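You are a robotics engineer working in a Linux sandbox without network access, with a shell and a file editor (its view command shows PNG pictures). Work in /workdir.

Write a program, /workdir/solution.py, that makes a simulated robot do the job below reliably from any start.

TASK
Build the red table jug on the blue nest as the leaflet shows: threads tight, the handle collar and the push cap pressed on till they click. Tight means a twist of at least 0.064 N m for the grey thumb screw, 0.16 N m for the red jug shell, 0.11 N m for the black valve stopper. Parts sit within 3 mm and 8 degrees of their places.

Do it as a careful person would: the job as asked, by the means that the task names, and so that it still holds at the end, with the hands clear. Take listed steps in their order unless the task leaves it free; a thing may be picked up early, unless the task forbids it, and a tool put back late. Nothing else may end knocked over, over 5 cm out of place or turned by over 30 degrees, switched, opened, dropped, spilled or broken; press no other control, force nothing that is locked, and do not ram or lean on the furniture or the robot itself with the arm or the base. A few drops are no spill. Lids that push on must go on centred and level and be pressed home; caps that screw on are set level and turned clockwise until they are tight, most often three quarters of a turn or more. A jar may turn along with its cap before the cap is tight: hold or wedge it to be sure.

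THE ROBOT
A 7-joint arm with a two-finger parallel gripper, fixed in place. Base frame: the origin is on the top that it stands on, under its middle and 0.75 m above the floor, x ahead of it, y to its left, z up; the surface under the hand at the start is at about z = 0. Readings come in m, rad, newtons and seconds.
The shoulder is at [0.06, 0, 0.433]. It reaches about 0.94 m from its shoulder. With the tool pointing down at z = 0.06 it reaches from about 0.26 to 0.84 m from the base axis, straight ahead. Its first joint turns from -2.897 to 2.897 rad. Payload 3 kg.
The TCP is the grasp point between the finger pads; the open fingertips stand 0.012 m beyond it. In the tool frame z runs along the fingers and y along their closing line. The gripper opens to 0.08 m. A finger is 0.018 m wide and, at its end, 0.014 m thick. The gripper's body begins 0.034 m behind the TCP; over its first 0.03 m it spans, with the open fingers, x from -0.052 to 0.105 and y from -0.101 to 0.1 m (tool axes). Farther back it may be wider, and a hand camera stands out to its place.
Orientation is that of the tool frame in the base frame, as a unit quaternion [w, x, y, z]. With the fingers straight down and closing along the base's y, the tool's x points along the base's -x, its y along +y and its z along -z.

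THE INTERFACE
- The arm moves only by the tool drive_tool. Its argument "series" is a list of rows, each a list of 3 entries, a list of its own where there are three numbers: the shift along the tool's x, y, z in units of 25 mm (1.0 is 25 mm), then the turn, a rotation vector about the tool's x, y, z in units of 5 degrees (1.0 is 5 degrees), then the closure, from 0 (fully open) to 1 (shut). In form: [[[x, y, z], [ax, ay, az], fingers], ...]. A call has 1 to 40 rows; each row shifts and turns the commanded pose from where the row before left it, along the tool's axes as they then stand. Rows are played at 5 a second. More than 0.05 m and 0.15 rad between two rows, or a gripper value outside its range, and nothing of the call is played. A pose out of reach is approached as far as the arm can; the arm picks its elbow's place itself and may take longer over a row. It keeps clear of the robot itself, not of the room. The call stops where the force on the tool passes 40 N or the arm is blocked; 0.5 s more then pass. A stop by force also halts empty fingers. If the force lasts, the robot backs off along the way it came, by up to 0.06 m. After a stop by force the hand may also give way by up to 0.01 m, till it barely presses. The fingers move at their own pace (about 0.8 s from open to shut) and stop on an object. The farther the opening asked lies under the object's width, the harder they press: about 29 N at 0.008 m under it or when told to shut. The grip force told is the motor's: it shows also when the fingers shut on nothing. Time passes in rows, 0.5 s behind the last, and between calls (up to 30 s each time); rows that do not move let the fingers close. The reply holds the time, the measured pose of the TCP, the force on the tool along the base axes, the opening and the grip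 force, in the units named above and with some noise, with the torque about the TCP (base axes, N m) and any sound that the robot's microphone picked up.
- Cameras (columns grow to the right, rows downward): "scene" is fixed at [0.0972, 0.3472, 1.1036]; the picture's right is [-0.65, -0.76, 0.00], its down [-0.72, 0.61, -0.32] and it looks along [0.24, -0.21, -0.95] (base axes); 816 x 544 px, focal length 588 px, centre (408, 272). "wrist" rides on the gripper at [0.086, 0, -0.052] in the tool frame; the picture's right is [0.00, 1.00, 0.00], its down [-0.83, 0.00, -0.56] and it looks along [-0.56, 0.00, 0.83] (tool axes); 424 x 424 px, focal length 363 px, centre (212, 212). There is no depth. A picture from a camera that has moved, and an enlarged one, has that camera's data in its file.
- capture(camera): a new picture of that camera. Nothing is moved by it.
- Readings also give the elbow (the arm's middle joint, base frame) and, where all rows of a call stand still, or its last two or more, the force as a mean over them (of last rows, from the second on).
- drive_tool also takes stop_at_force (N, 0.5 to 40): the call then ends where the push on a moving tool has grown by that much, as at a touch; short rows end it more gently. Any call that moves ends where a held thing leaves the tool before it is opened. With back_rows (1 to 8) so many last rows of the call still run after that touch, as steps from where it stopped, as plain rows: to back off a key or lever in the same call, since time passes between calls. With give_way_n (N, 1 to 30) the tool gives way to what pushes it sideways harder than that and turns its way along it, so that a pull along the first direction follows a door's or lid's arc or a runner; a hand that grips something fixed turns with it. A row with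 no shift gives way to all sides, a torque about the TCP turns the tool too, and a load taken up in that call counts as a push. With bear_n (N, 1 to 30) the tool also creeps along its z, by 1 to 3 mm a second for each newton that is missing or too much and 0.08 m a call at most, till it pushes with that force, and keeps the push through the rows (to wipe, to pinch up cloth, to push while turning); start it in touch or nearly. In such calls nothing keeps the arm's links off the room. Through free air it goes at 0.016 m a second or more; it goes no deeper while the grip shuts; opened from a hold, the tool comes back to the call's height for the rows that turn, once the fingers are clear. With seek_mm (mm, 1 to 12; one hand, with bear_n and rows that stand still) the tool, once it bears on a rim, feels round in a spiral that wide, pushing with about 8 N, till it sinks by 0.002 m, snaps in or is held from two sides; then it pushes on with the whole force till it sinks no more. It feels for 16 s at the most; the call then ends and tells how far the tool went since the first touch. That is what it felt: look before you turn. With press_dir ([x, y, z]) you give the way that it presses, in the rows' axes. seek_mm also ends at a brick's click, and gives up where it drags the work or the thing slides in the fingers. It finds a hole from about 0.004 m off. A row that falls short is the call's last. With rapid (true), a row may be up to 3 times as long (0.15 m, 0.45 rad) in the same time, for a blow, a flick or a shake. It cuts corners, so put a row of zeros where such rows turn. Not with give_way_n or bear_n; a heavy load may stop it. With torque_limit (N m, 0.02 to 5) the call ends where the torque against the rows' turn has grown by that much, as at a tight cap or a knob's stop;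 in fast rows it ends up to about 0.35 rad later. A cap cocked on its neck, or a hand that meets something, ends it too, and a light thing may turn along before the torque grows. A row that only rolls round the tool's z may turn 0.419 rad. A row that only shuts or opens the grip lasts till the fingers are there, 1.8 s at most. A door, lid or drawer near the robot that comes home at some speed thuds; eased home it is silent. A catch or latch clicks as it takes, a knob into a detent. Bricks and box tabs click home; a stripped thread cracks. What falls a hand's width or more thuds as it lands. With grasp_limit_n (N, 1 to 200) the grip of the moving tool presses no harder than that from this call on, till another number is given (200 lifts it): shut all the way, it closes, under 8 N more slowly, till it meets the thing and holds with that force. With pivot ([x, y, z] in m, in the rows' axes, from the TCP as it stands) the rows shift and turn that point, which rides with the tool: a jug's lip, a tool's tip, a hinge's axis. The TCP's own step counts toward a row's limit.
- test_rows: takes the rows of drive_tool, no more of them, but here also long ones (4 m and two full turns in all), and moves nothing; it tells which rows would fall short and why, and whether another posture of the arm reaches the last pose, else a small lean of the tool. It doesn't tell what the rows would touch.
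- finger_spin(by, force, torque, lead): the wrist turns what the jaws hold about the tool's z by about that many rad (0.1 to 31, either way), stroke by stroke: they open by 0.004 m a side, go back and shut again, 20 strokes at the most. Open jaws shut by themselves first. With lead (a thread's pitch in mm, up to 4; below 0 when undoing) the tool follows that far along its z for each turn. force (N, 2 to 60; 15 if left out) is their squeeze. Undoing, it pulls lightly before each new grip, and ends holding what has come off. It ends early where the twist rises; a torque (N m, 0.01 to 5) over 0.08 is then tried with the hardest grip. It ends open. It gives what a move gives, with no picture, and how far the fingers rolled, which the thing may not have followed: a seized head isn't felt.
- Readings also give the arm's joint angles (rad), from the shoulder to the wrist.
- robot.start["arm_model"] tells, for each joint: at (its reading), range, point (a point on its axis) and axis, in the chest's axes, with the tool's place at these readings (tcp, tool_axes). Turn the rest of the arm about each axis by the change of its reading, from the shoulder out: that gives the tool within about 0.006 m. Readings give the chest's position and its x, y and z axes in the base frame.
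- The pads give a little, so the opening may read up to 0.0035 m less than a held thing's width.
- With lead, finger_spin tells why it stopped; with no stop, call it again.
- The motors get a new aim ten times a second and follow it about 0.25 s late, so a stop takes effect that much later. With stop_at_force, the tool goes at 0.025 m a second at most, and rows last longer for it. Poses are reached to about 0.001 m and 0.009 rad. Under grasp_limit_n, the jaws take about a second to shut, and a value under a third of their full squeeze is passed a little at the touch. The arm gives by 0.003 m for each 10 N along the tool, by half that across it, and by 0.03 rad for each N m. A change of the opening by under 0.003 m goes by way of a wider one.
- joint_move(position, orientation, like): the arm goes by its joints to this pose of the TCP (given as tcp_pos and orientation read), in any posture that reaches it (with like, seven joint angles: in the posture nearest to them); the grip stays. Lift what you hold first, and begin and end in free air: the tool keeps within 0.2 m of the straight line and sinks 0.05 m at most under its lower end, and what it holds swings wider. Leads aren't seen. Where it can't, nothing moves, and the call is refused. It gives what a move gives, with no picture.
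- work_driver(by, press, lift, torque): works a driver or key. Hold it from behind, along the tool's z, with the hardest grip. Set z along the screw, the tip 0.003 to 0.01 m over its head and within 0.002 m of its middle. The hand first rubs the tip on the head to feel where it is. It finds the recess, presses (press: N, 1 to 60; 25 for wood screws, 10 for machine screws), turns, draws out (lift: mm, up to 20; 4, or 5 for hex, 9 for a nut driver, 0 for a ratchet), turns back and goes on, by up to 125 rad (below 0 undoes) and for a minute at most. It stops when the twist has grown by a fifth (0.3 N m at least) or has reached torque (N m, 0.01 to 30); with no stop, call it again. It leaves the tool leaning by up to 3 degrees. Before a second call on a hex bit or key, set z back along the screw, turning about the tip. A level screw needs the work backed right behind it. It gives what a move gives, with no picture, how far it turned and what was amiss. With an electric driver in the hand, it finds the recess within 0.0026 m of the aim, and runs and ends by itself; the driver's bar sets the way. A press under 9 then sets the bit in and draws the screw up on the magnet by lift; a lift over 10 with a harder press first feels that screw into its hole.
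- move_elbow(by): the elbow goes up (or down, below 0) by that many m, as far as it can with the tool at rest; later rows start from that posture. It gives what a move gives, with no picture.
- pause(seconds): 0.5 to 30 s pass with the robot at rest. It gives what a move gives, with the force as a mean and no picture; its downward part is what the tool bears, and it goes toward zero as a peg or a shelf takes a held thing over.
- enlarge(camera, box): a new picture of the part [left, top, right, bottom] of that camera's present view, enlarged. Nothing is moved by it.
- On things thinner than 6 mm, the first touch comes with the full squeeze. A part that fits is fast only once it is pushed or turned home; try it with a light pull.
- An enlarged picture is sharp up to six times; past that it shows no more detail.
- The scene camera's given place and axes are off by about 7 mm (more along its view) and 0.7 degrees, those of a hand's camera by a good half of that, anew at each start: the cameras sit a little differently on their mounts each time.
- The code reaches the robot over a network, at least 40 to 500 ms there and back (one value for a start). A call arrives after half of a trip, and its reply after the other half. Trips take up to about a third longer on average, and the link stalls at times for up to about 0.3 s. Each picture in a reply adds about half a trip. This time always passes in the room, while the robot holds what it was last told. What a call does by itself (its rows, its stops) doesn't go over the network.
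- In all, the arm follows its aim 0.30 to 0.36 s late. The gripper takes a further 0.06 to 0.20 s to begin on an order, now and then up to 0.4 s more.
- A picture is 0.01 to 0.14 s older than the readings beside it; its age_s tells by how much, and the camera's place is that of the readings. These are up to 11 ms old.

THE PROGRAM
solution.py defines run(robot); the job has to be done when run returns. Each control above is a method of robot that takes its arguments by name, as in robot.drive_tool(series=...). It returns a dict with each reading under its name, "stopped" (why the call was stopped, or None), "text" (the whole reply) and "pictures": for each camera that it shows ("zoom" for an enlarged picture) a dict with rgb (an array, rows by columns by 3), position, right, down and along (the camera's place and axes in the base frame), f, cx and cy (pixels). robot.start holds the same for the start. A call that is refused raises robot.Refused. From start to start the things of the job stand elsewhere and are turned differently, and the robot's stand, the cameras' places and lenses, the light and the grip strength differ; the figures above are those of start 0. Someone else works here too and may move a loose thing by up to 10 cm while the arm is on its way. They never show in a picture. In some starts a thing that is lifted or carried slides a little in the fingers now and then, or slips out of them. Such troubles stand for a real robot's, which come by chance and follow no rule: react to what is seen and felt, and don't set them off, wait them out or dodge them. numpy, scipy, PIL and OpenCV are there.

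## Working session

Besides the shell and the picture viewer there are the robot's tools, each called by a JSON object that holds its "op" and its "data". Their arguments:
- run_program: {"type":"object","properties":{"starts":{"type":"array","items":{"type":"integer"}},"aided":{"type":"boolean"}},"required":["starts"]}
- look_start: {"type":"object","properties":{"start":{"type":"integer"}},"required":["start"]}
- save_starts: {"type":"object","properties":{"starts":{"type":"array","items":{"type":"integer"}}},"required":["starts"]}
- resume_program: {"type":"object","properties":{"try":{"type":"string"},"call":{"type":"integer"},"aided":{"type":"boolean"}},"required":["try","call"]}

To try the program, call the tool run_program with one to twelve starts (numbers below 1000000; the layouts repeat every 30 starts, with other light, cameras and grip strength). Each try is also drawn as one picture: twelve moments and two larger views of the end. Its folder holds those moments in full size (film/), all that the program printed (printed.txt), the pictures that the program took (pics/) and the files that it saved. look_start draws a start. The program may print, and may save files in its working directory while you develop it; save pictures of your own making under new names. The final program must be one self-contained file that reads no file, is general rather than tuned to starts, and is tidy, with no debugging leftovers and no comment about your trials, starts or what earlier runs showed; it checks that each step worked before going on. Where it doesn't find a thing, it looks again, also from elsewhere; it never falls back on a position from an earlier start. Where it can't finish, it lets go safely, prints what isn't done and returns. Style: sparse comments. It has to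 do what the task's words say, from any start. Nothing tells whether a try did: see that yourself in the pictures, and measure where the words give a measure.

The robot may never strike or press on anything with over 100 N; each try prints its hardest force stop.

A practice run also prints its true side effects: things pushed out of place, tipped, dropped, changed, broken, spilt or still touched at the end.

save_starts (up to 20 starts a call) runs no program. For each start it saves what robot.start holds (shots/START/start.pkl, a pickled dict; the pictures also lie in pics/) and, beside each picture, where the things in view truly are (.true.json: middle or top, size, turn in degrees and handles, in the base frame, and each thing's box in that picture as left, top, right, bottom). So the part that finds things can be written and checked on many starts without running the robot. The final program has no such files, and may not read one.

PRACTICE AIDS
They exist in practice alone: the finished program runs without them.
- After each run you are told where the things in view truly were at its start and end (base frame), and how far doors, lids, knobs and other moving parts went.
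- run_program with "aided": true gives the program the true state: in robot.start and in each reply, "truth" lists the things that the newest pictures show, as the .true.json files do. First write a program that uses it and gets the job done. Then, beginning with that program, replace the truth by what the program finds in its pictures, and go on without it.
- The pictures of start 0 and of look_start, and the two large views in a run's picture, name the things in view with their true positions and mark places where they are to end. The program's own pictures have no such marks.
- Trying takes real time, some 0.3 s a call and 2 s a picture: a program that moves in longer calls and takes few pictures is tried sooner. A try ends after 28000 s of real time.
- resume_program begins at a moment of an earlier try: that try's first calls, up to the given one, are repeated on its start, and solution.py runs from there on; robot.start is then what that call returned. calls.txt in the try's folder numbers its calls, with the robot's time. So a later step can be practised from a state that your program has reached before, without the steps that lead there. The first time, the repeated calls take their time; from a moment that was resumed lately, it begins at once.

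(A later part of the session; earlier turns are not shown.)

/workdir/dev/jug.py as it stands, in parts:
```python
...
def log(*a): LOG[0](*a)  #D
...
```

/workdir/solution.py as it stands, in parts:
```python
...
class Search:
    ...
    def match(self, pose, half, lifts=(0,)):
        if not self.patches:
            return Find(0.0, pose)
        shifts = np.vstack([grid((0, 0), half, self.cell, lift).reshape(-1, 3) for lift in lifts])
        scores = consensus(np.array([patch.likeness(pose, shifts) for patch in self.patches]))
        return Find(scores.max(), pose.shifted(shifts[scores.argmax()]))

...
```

View /workdir/view/m273.png

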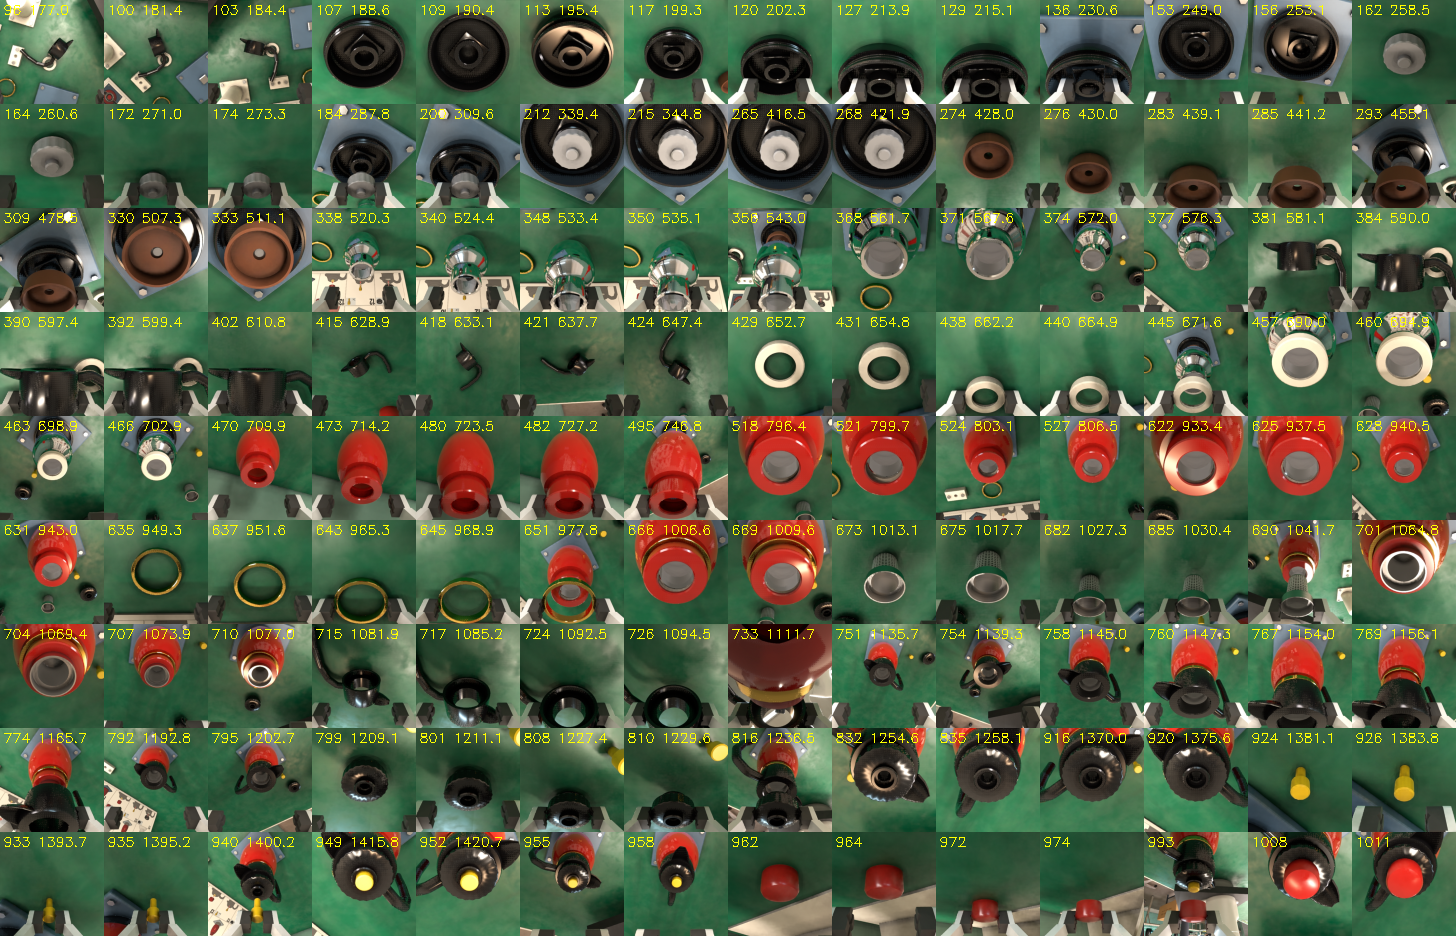

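View /workdir/view/m276.png

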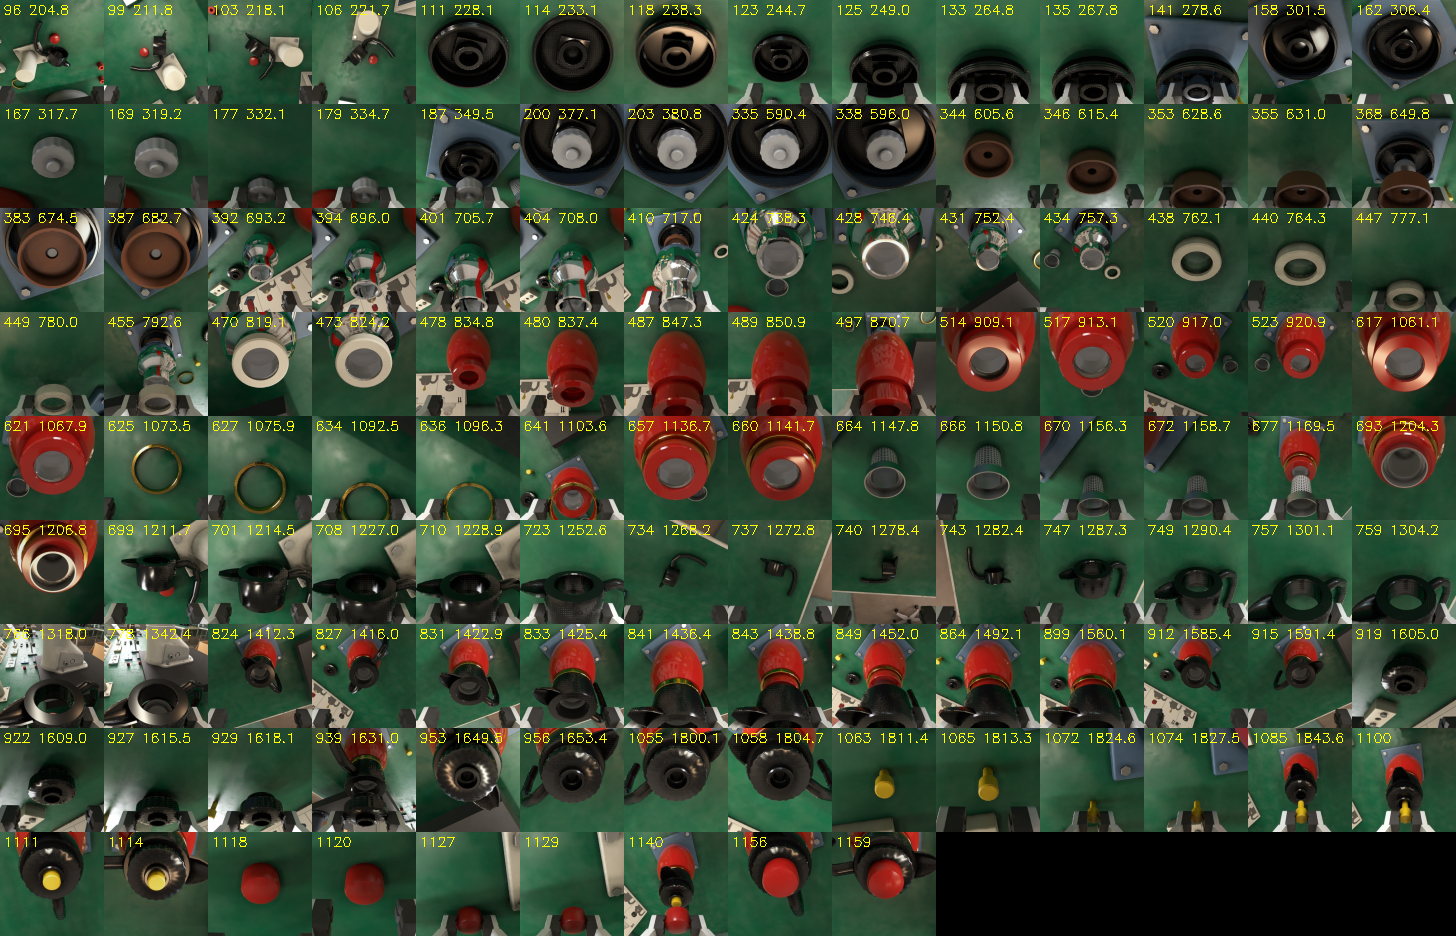

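View /workdir/view/m277.png

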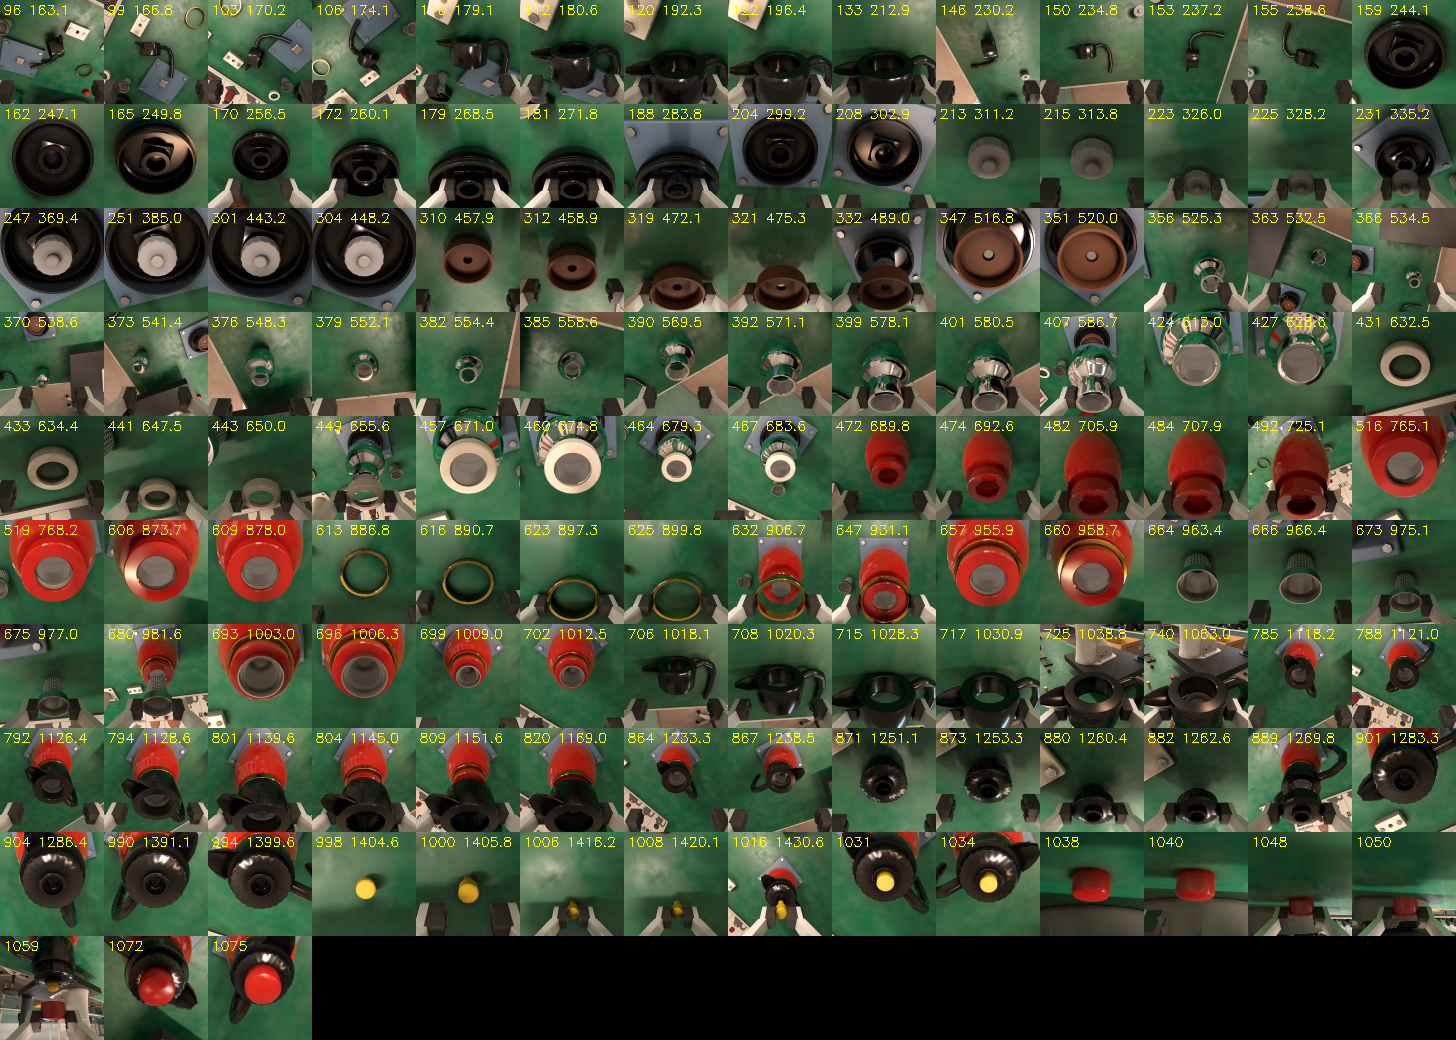

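View /workdir/view/m279.png

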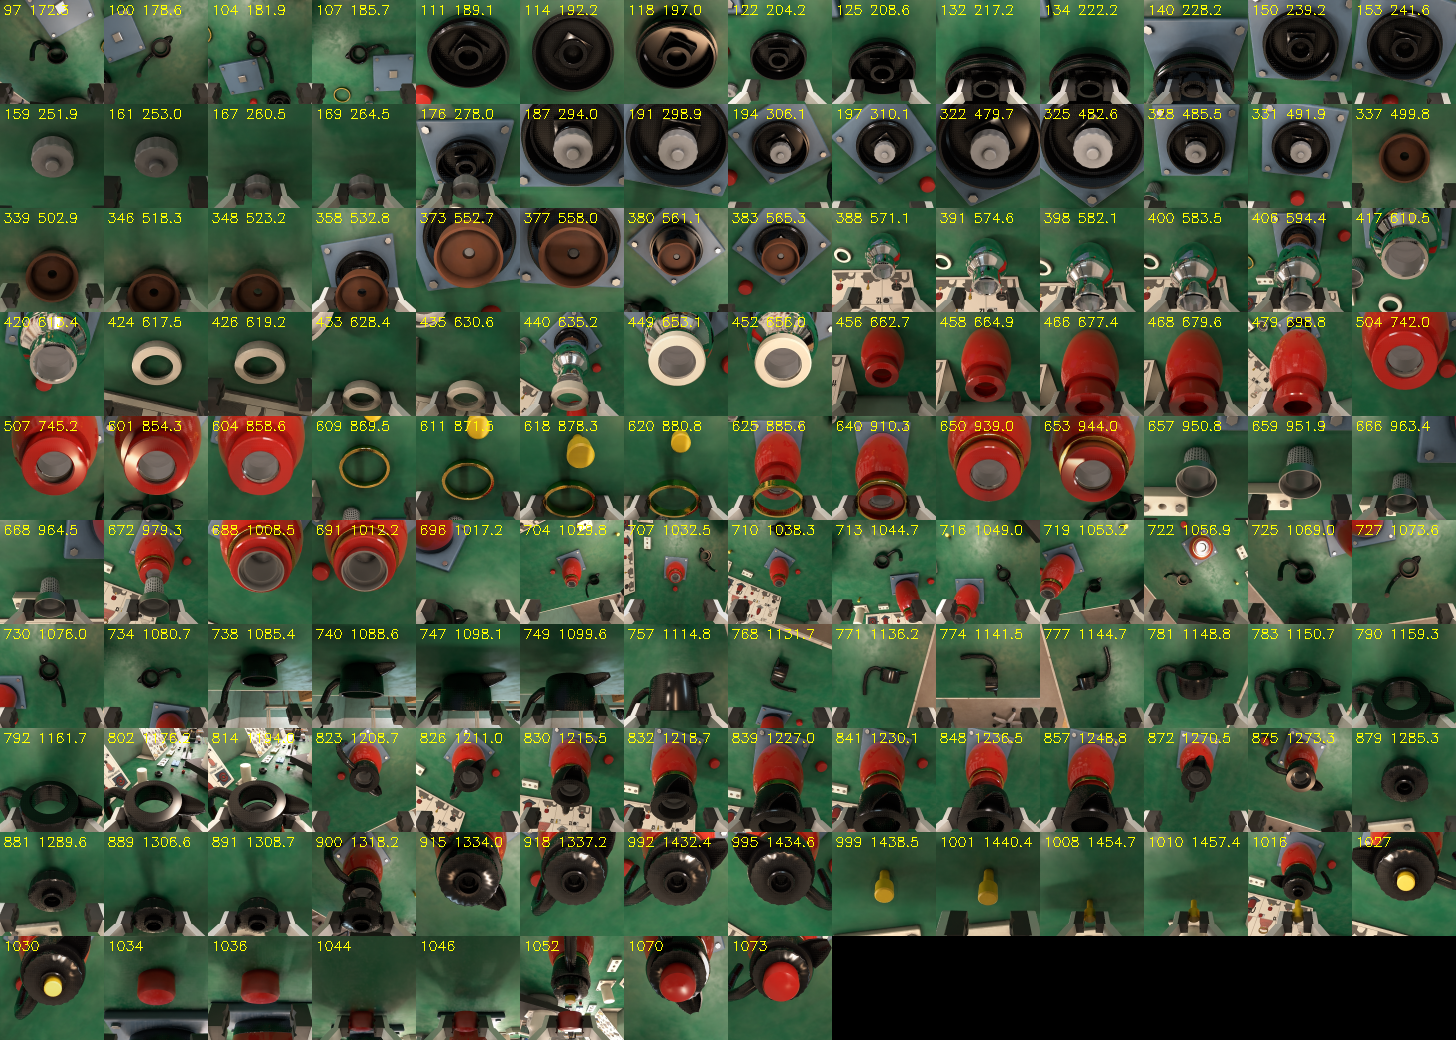

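```bash
cd /workdir; cmp solution.py dev/tidy_054.py && cmp solution.py runs/054_start280/solution.py && echo "solution.py is the tested file"
```

```text
solution.py is the tested file
```

View /workdir/view/m270.png

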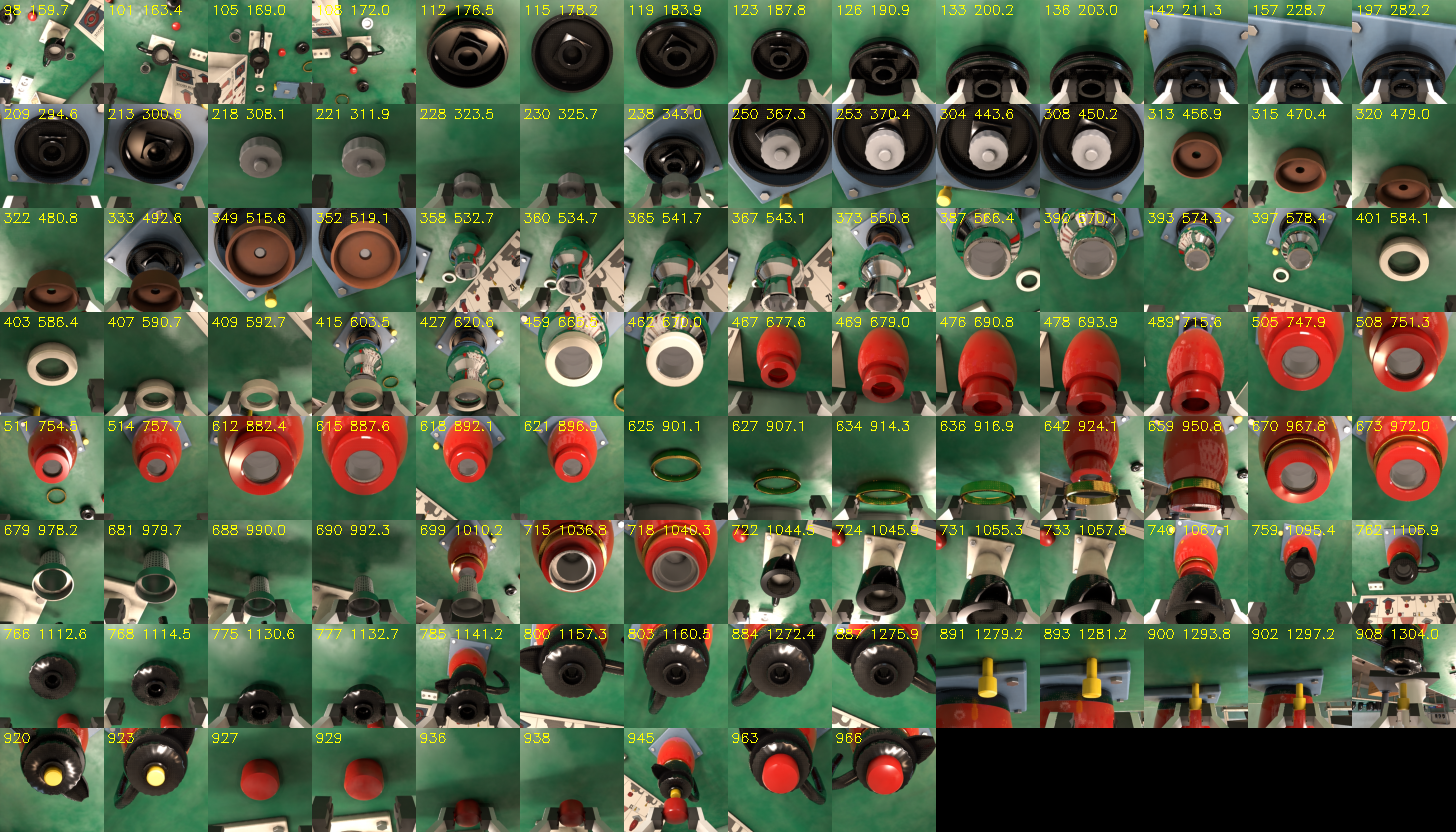

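View /workdir/view/m271.png

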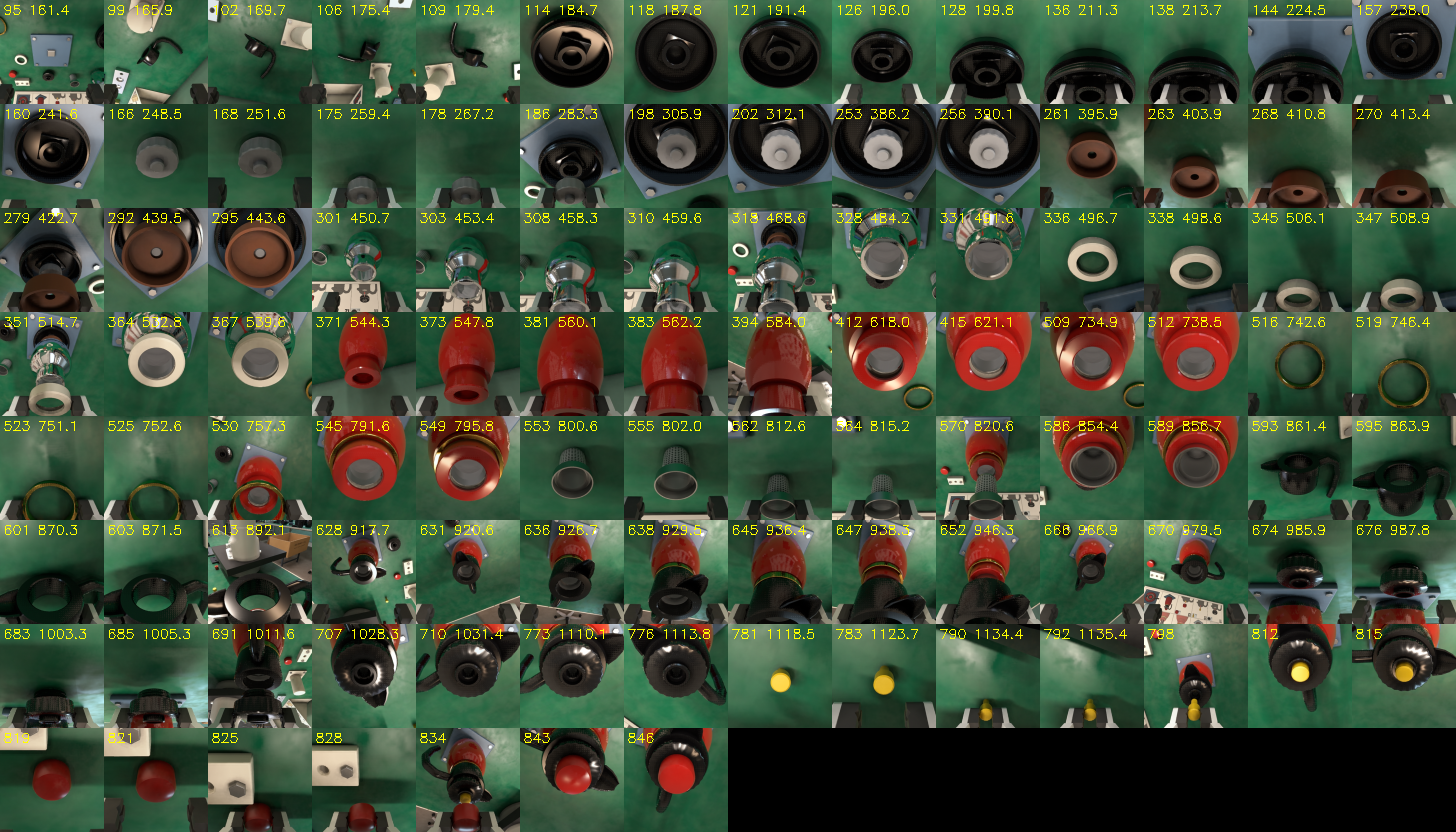

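View /workdir/view/m274.png

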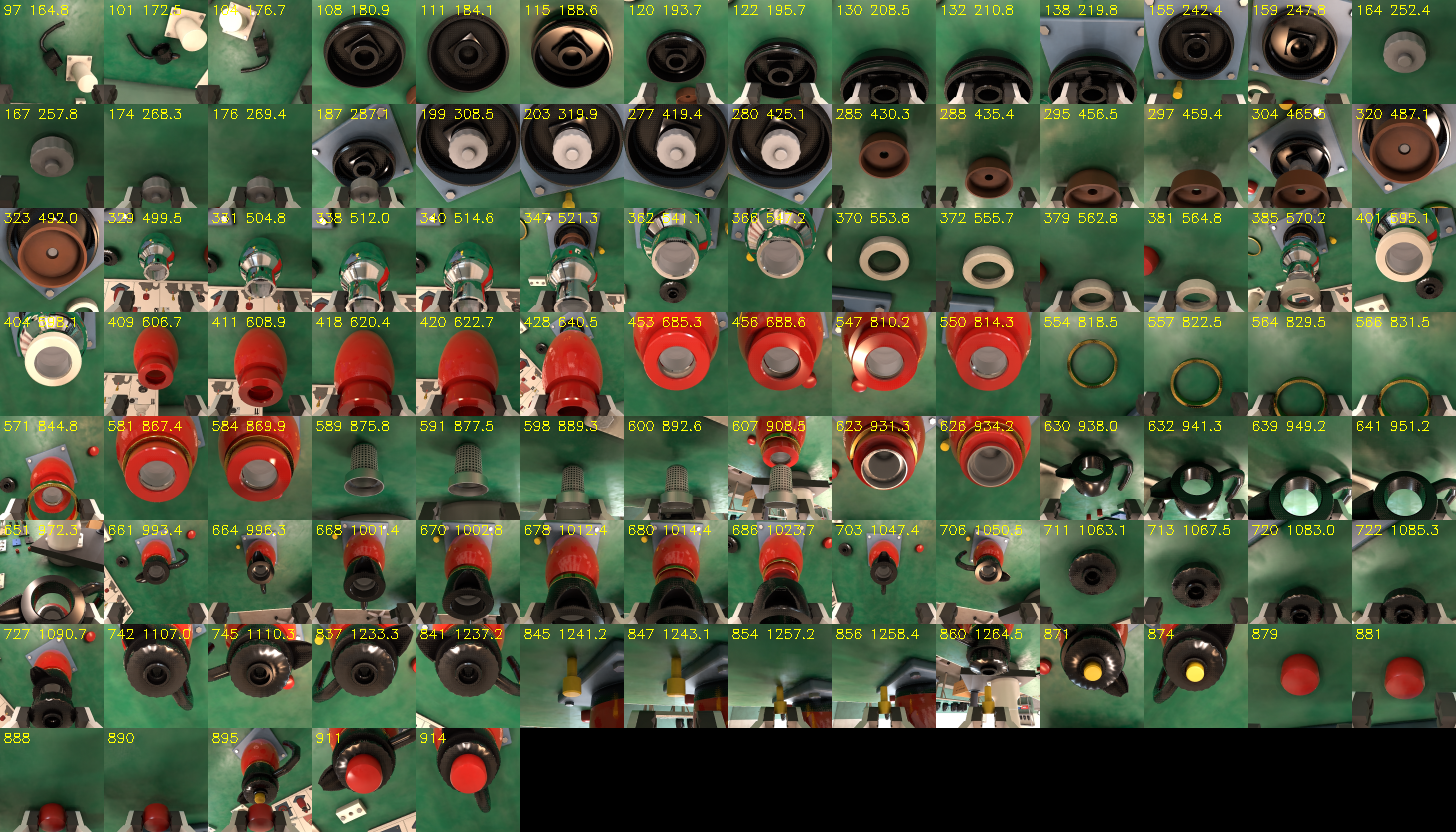

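View /workdir/view/m275.png

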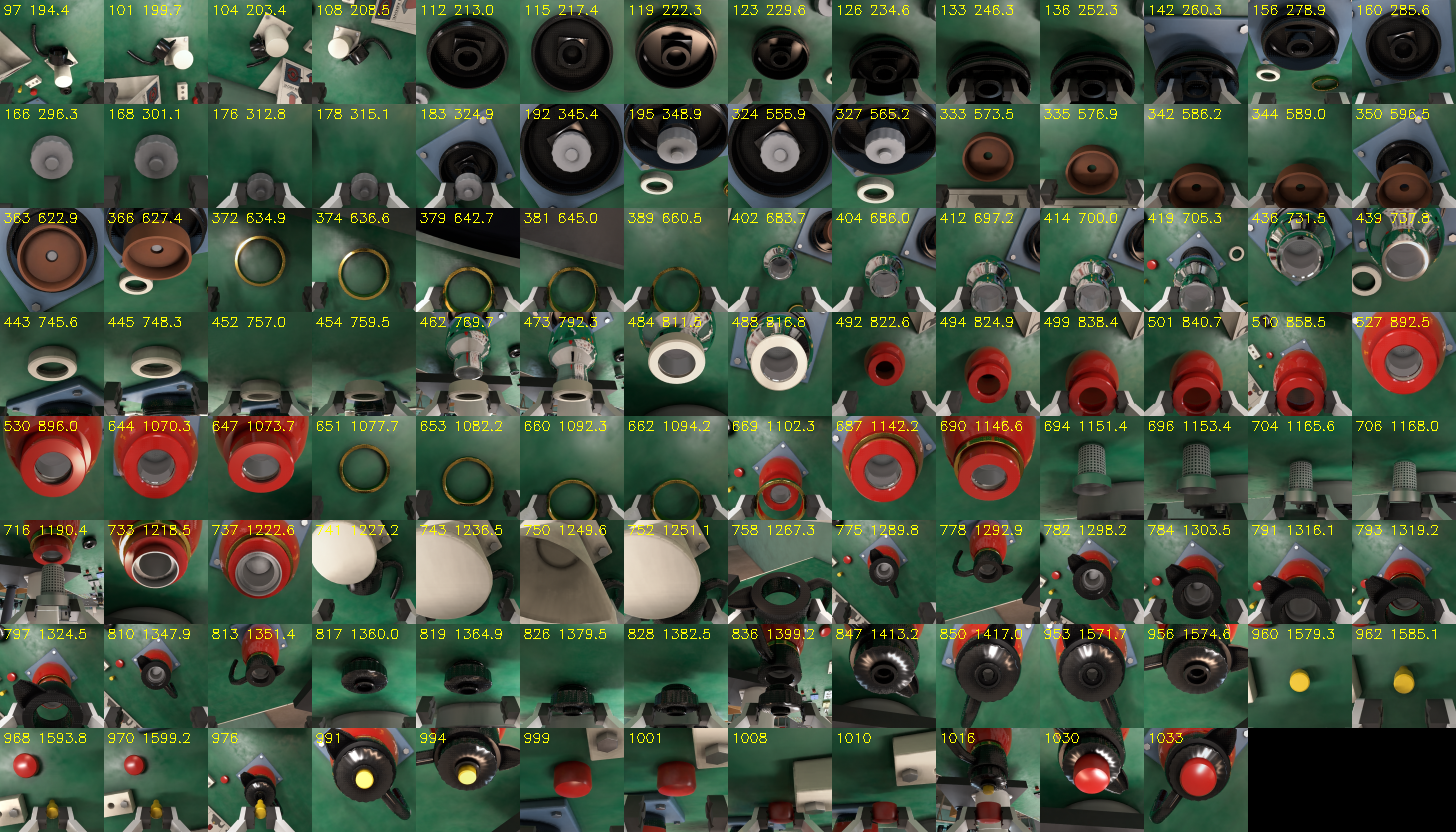

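View /workdir/view/m278.png

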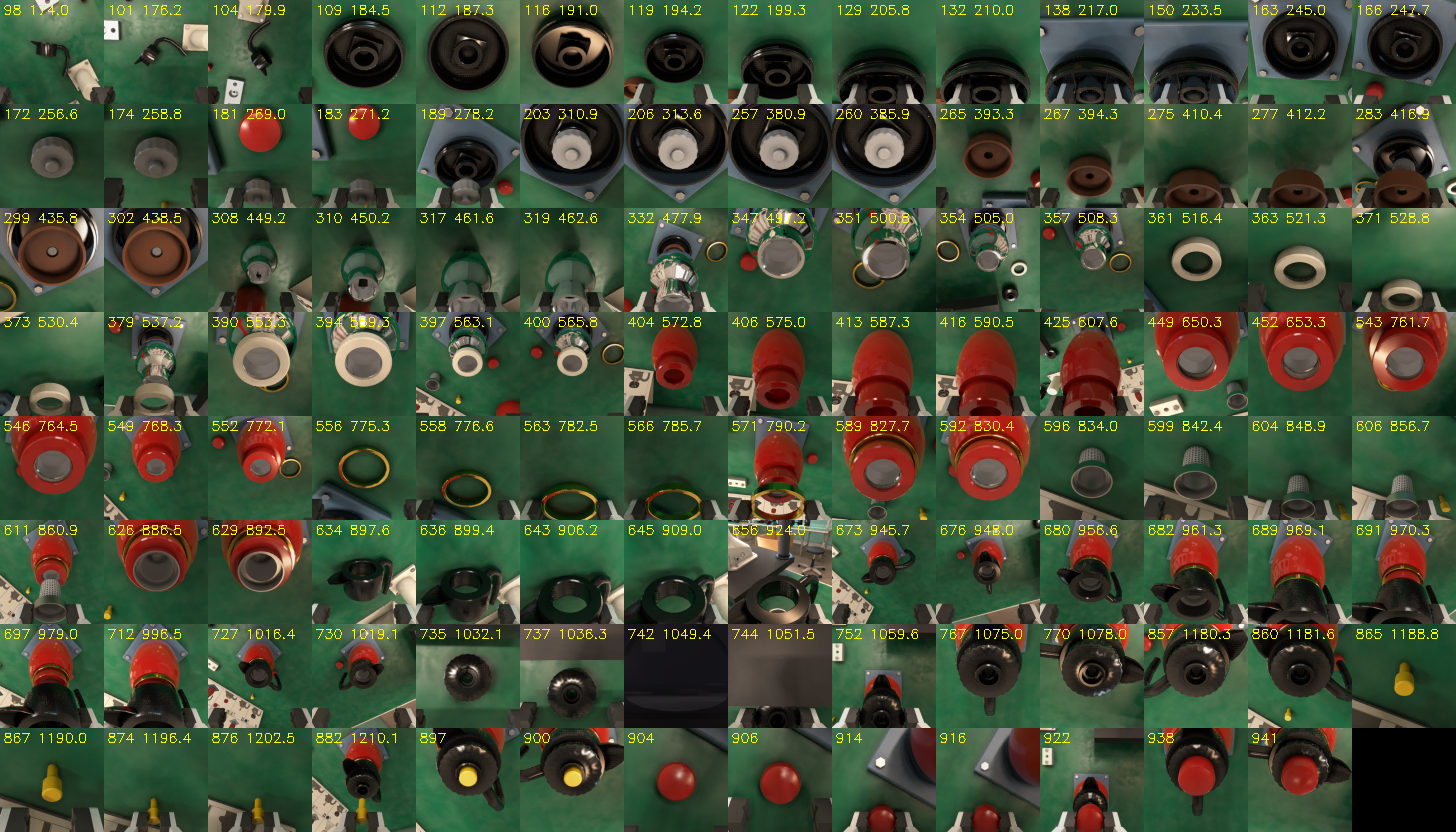

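View /workdir/view/m280.png

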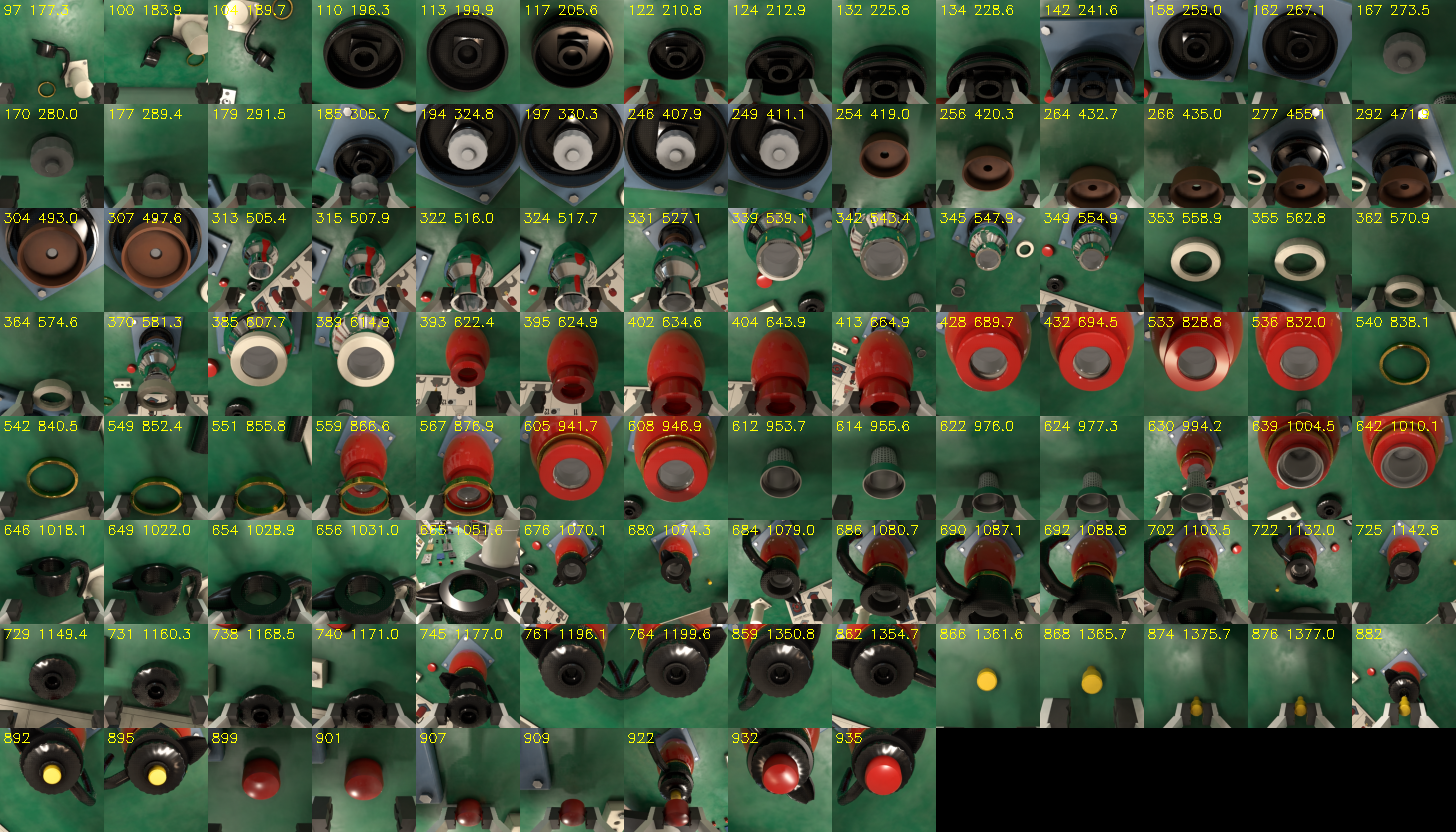

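```bash
cd /workdir; python3 - <<'E'
import glob,re,collections,numpy as np
T=collections.defaultdict(list); pops=[]
for f in sorted(glob.glob('runs/039*/log.txt')+glob.glob('runs/04[01]*/log.txt')+glob.glob('runs/052*/log.txt')):
    txt=re.sub(r'\n\s+',' ',open(f).read()); part=None
    for l in txt.split('\n'):
        if '=====' in l: part=l.split('=====')[1].strip()
        if re.match(r'\d+ #\d+ tight ',l): T[part].append(float(l.split('[')[1].split(']')[0].split()[-1]))
        if 'HEARD' in l and re.search('pop|crack',l): pops.append((f.split('/')[1],part,l))
for k,v in T.items(): print(k,len(v),'min',min(v),'median',np.median(v),'max',max(v))
print('pops/cracks',pops)
E
diff <(sed -n '/def screw(/,/^# ---/p' dev/tidy_040.py) <(sed -n '/def screw(/,/^# ---/p' solution.py) && echo "same tightening code"
grep -n "print(" solution.py; grep -niE "#.*(start [0-9]|trial|run [0-9]|earlier run|debug)" solution.py; grep -nE "truth|open\(|\.load\(|imwrite" solution.py; mkdir -p /tmp/alone && cp solution.py /tmp/alone && cd /tmp/alone && python3 -c "import solution; print(callable(solution.run))"
```

```text
thumb screw 44 min 0.1 median 0.22 max 0.35
jug shell 43 min 0.25 median 0.26 max 0.29
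valve stopper 42 min 0.16 median 0.17 max 0.2
pops/cracks []
same tightening code
2472:        print("The jug is built.")
2474:        print(f"Stopped, as {trouble}. Not fitted: {', '.join(part.name for part in builder.loose())}.")
True
```

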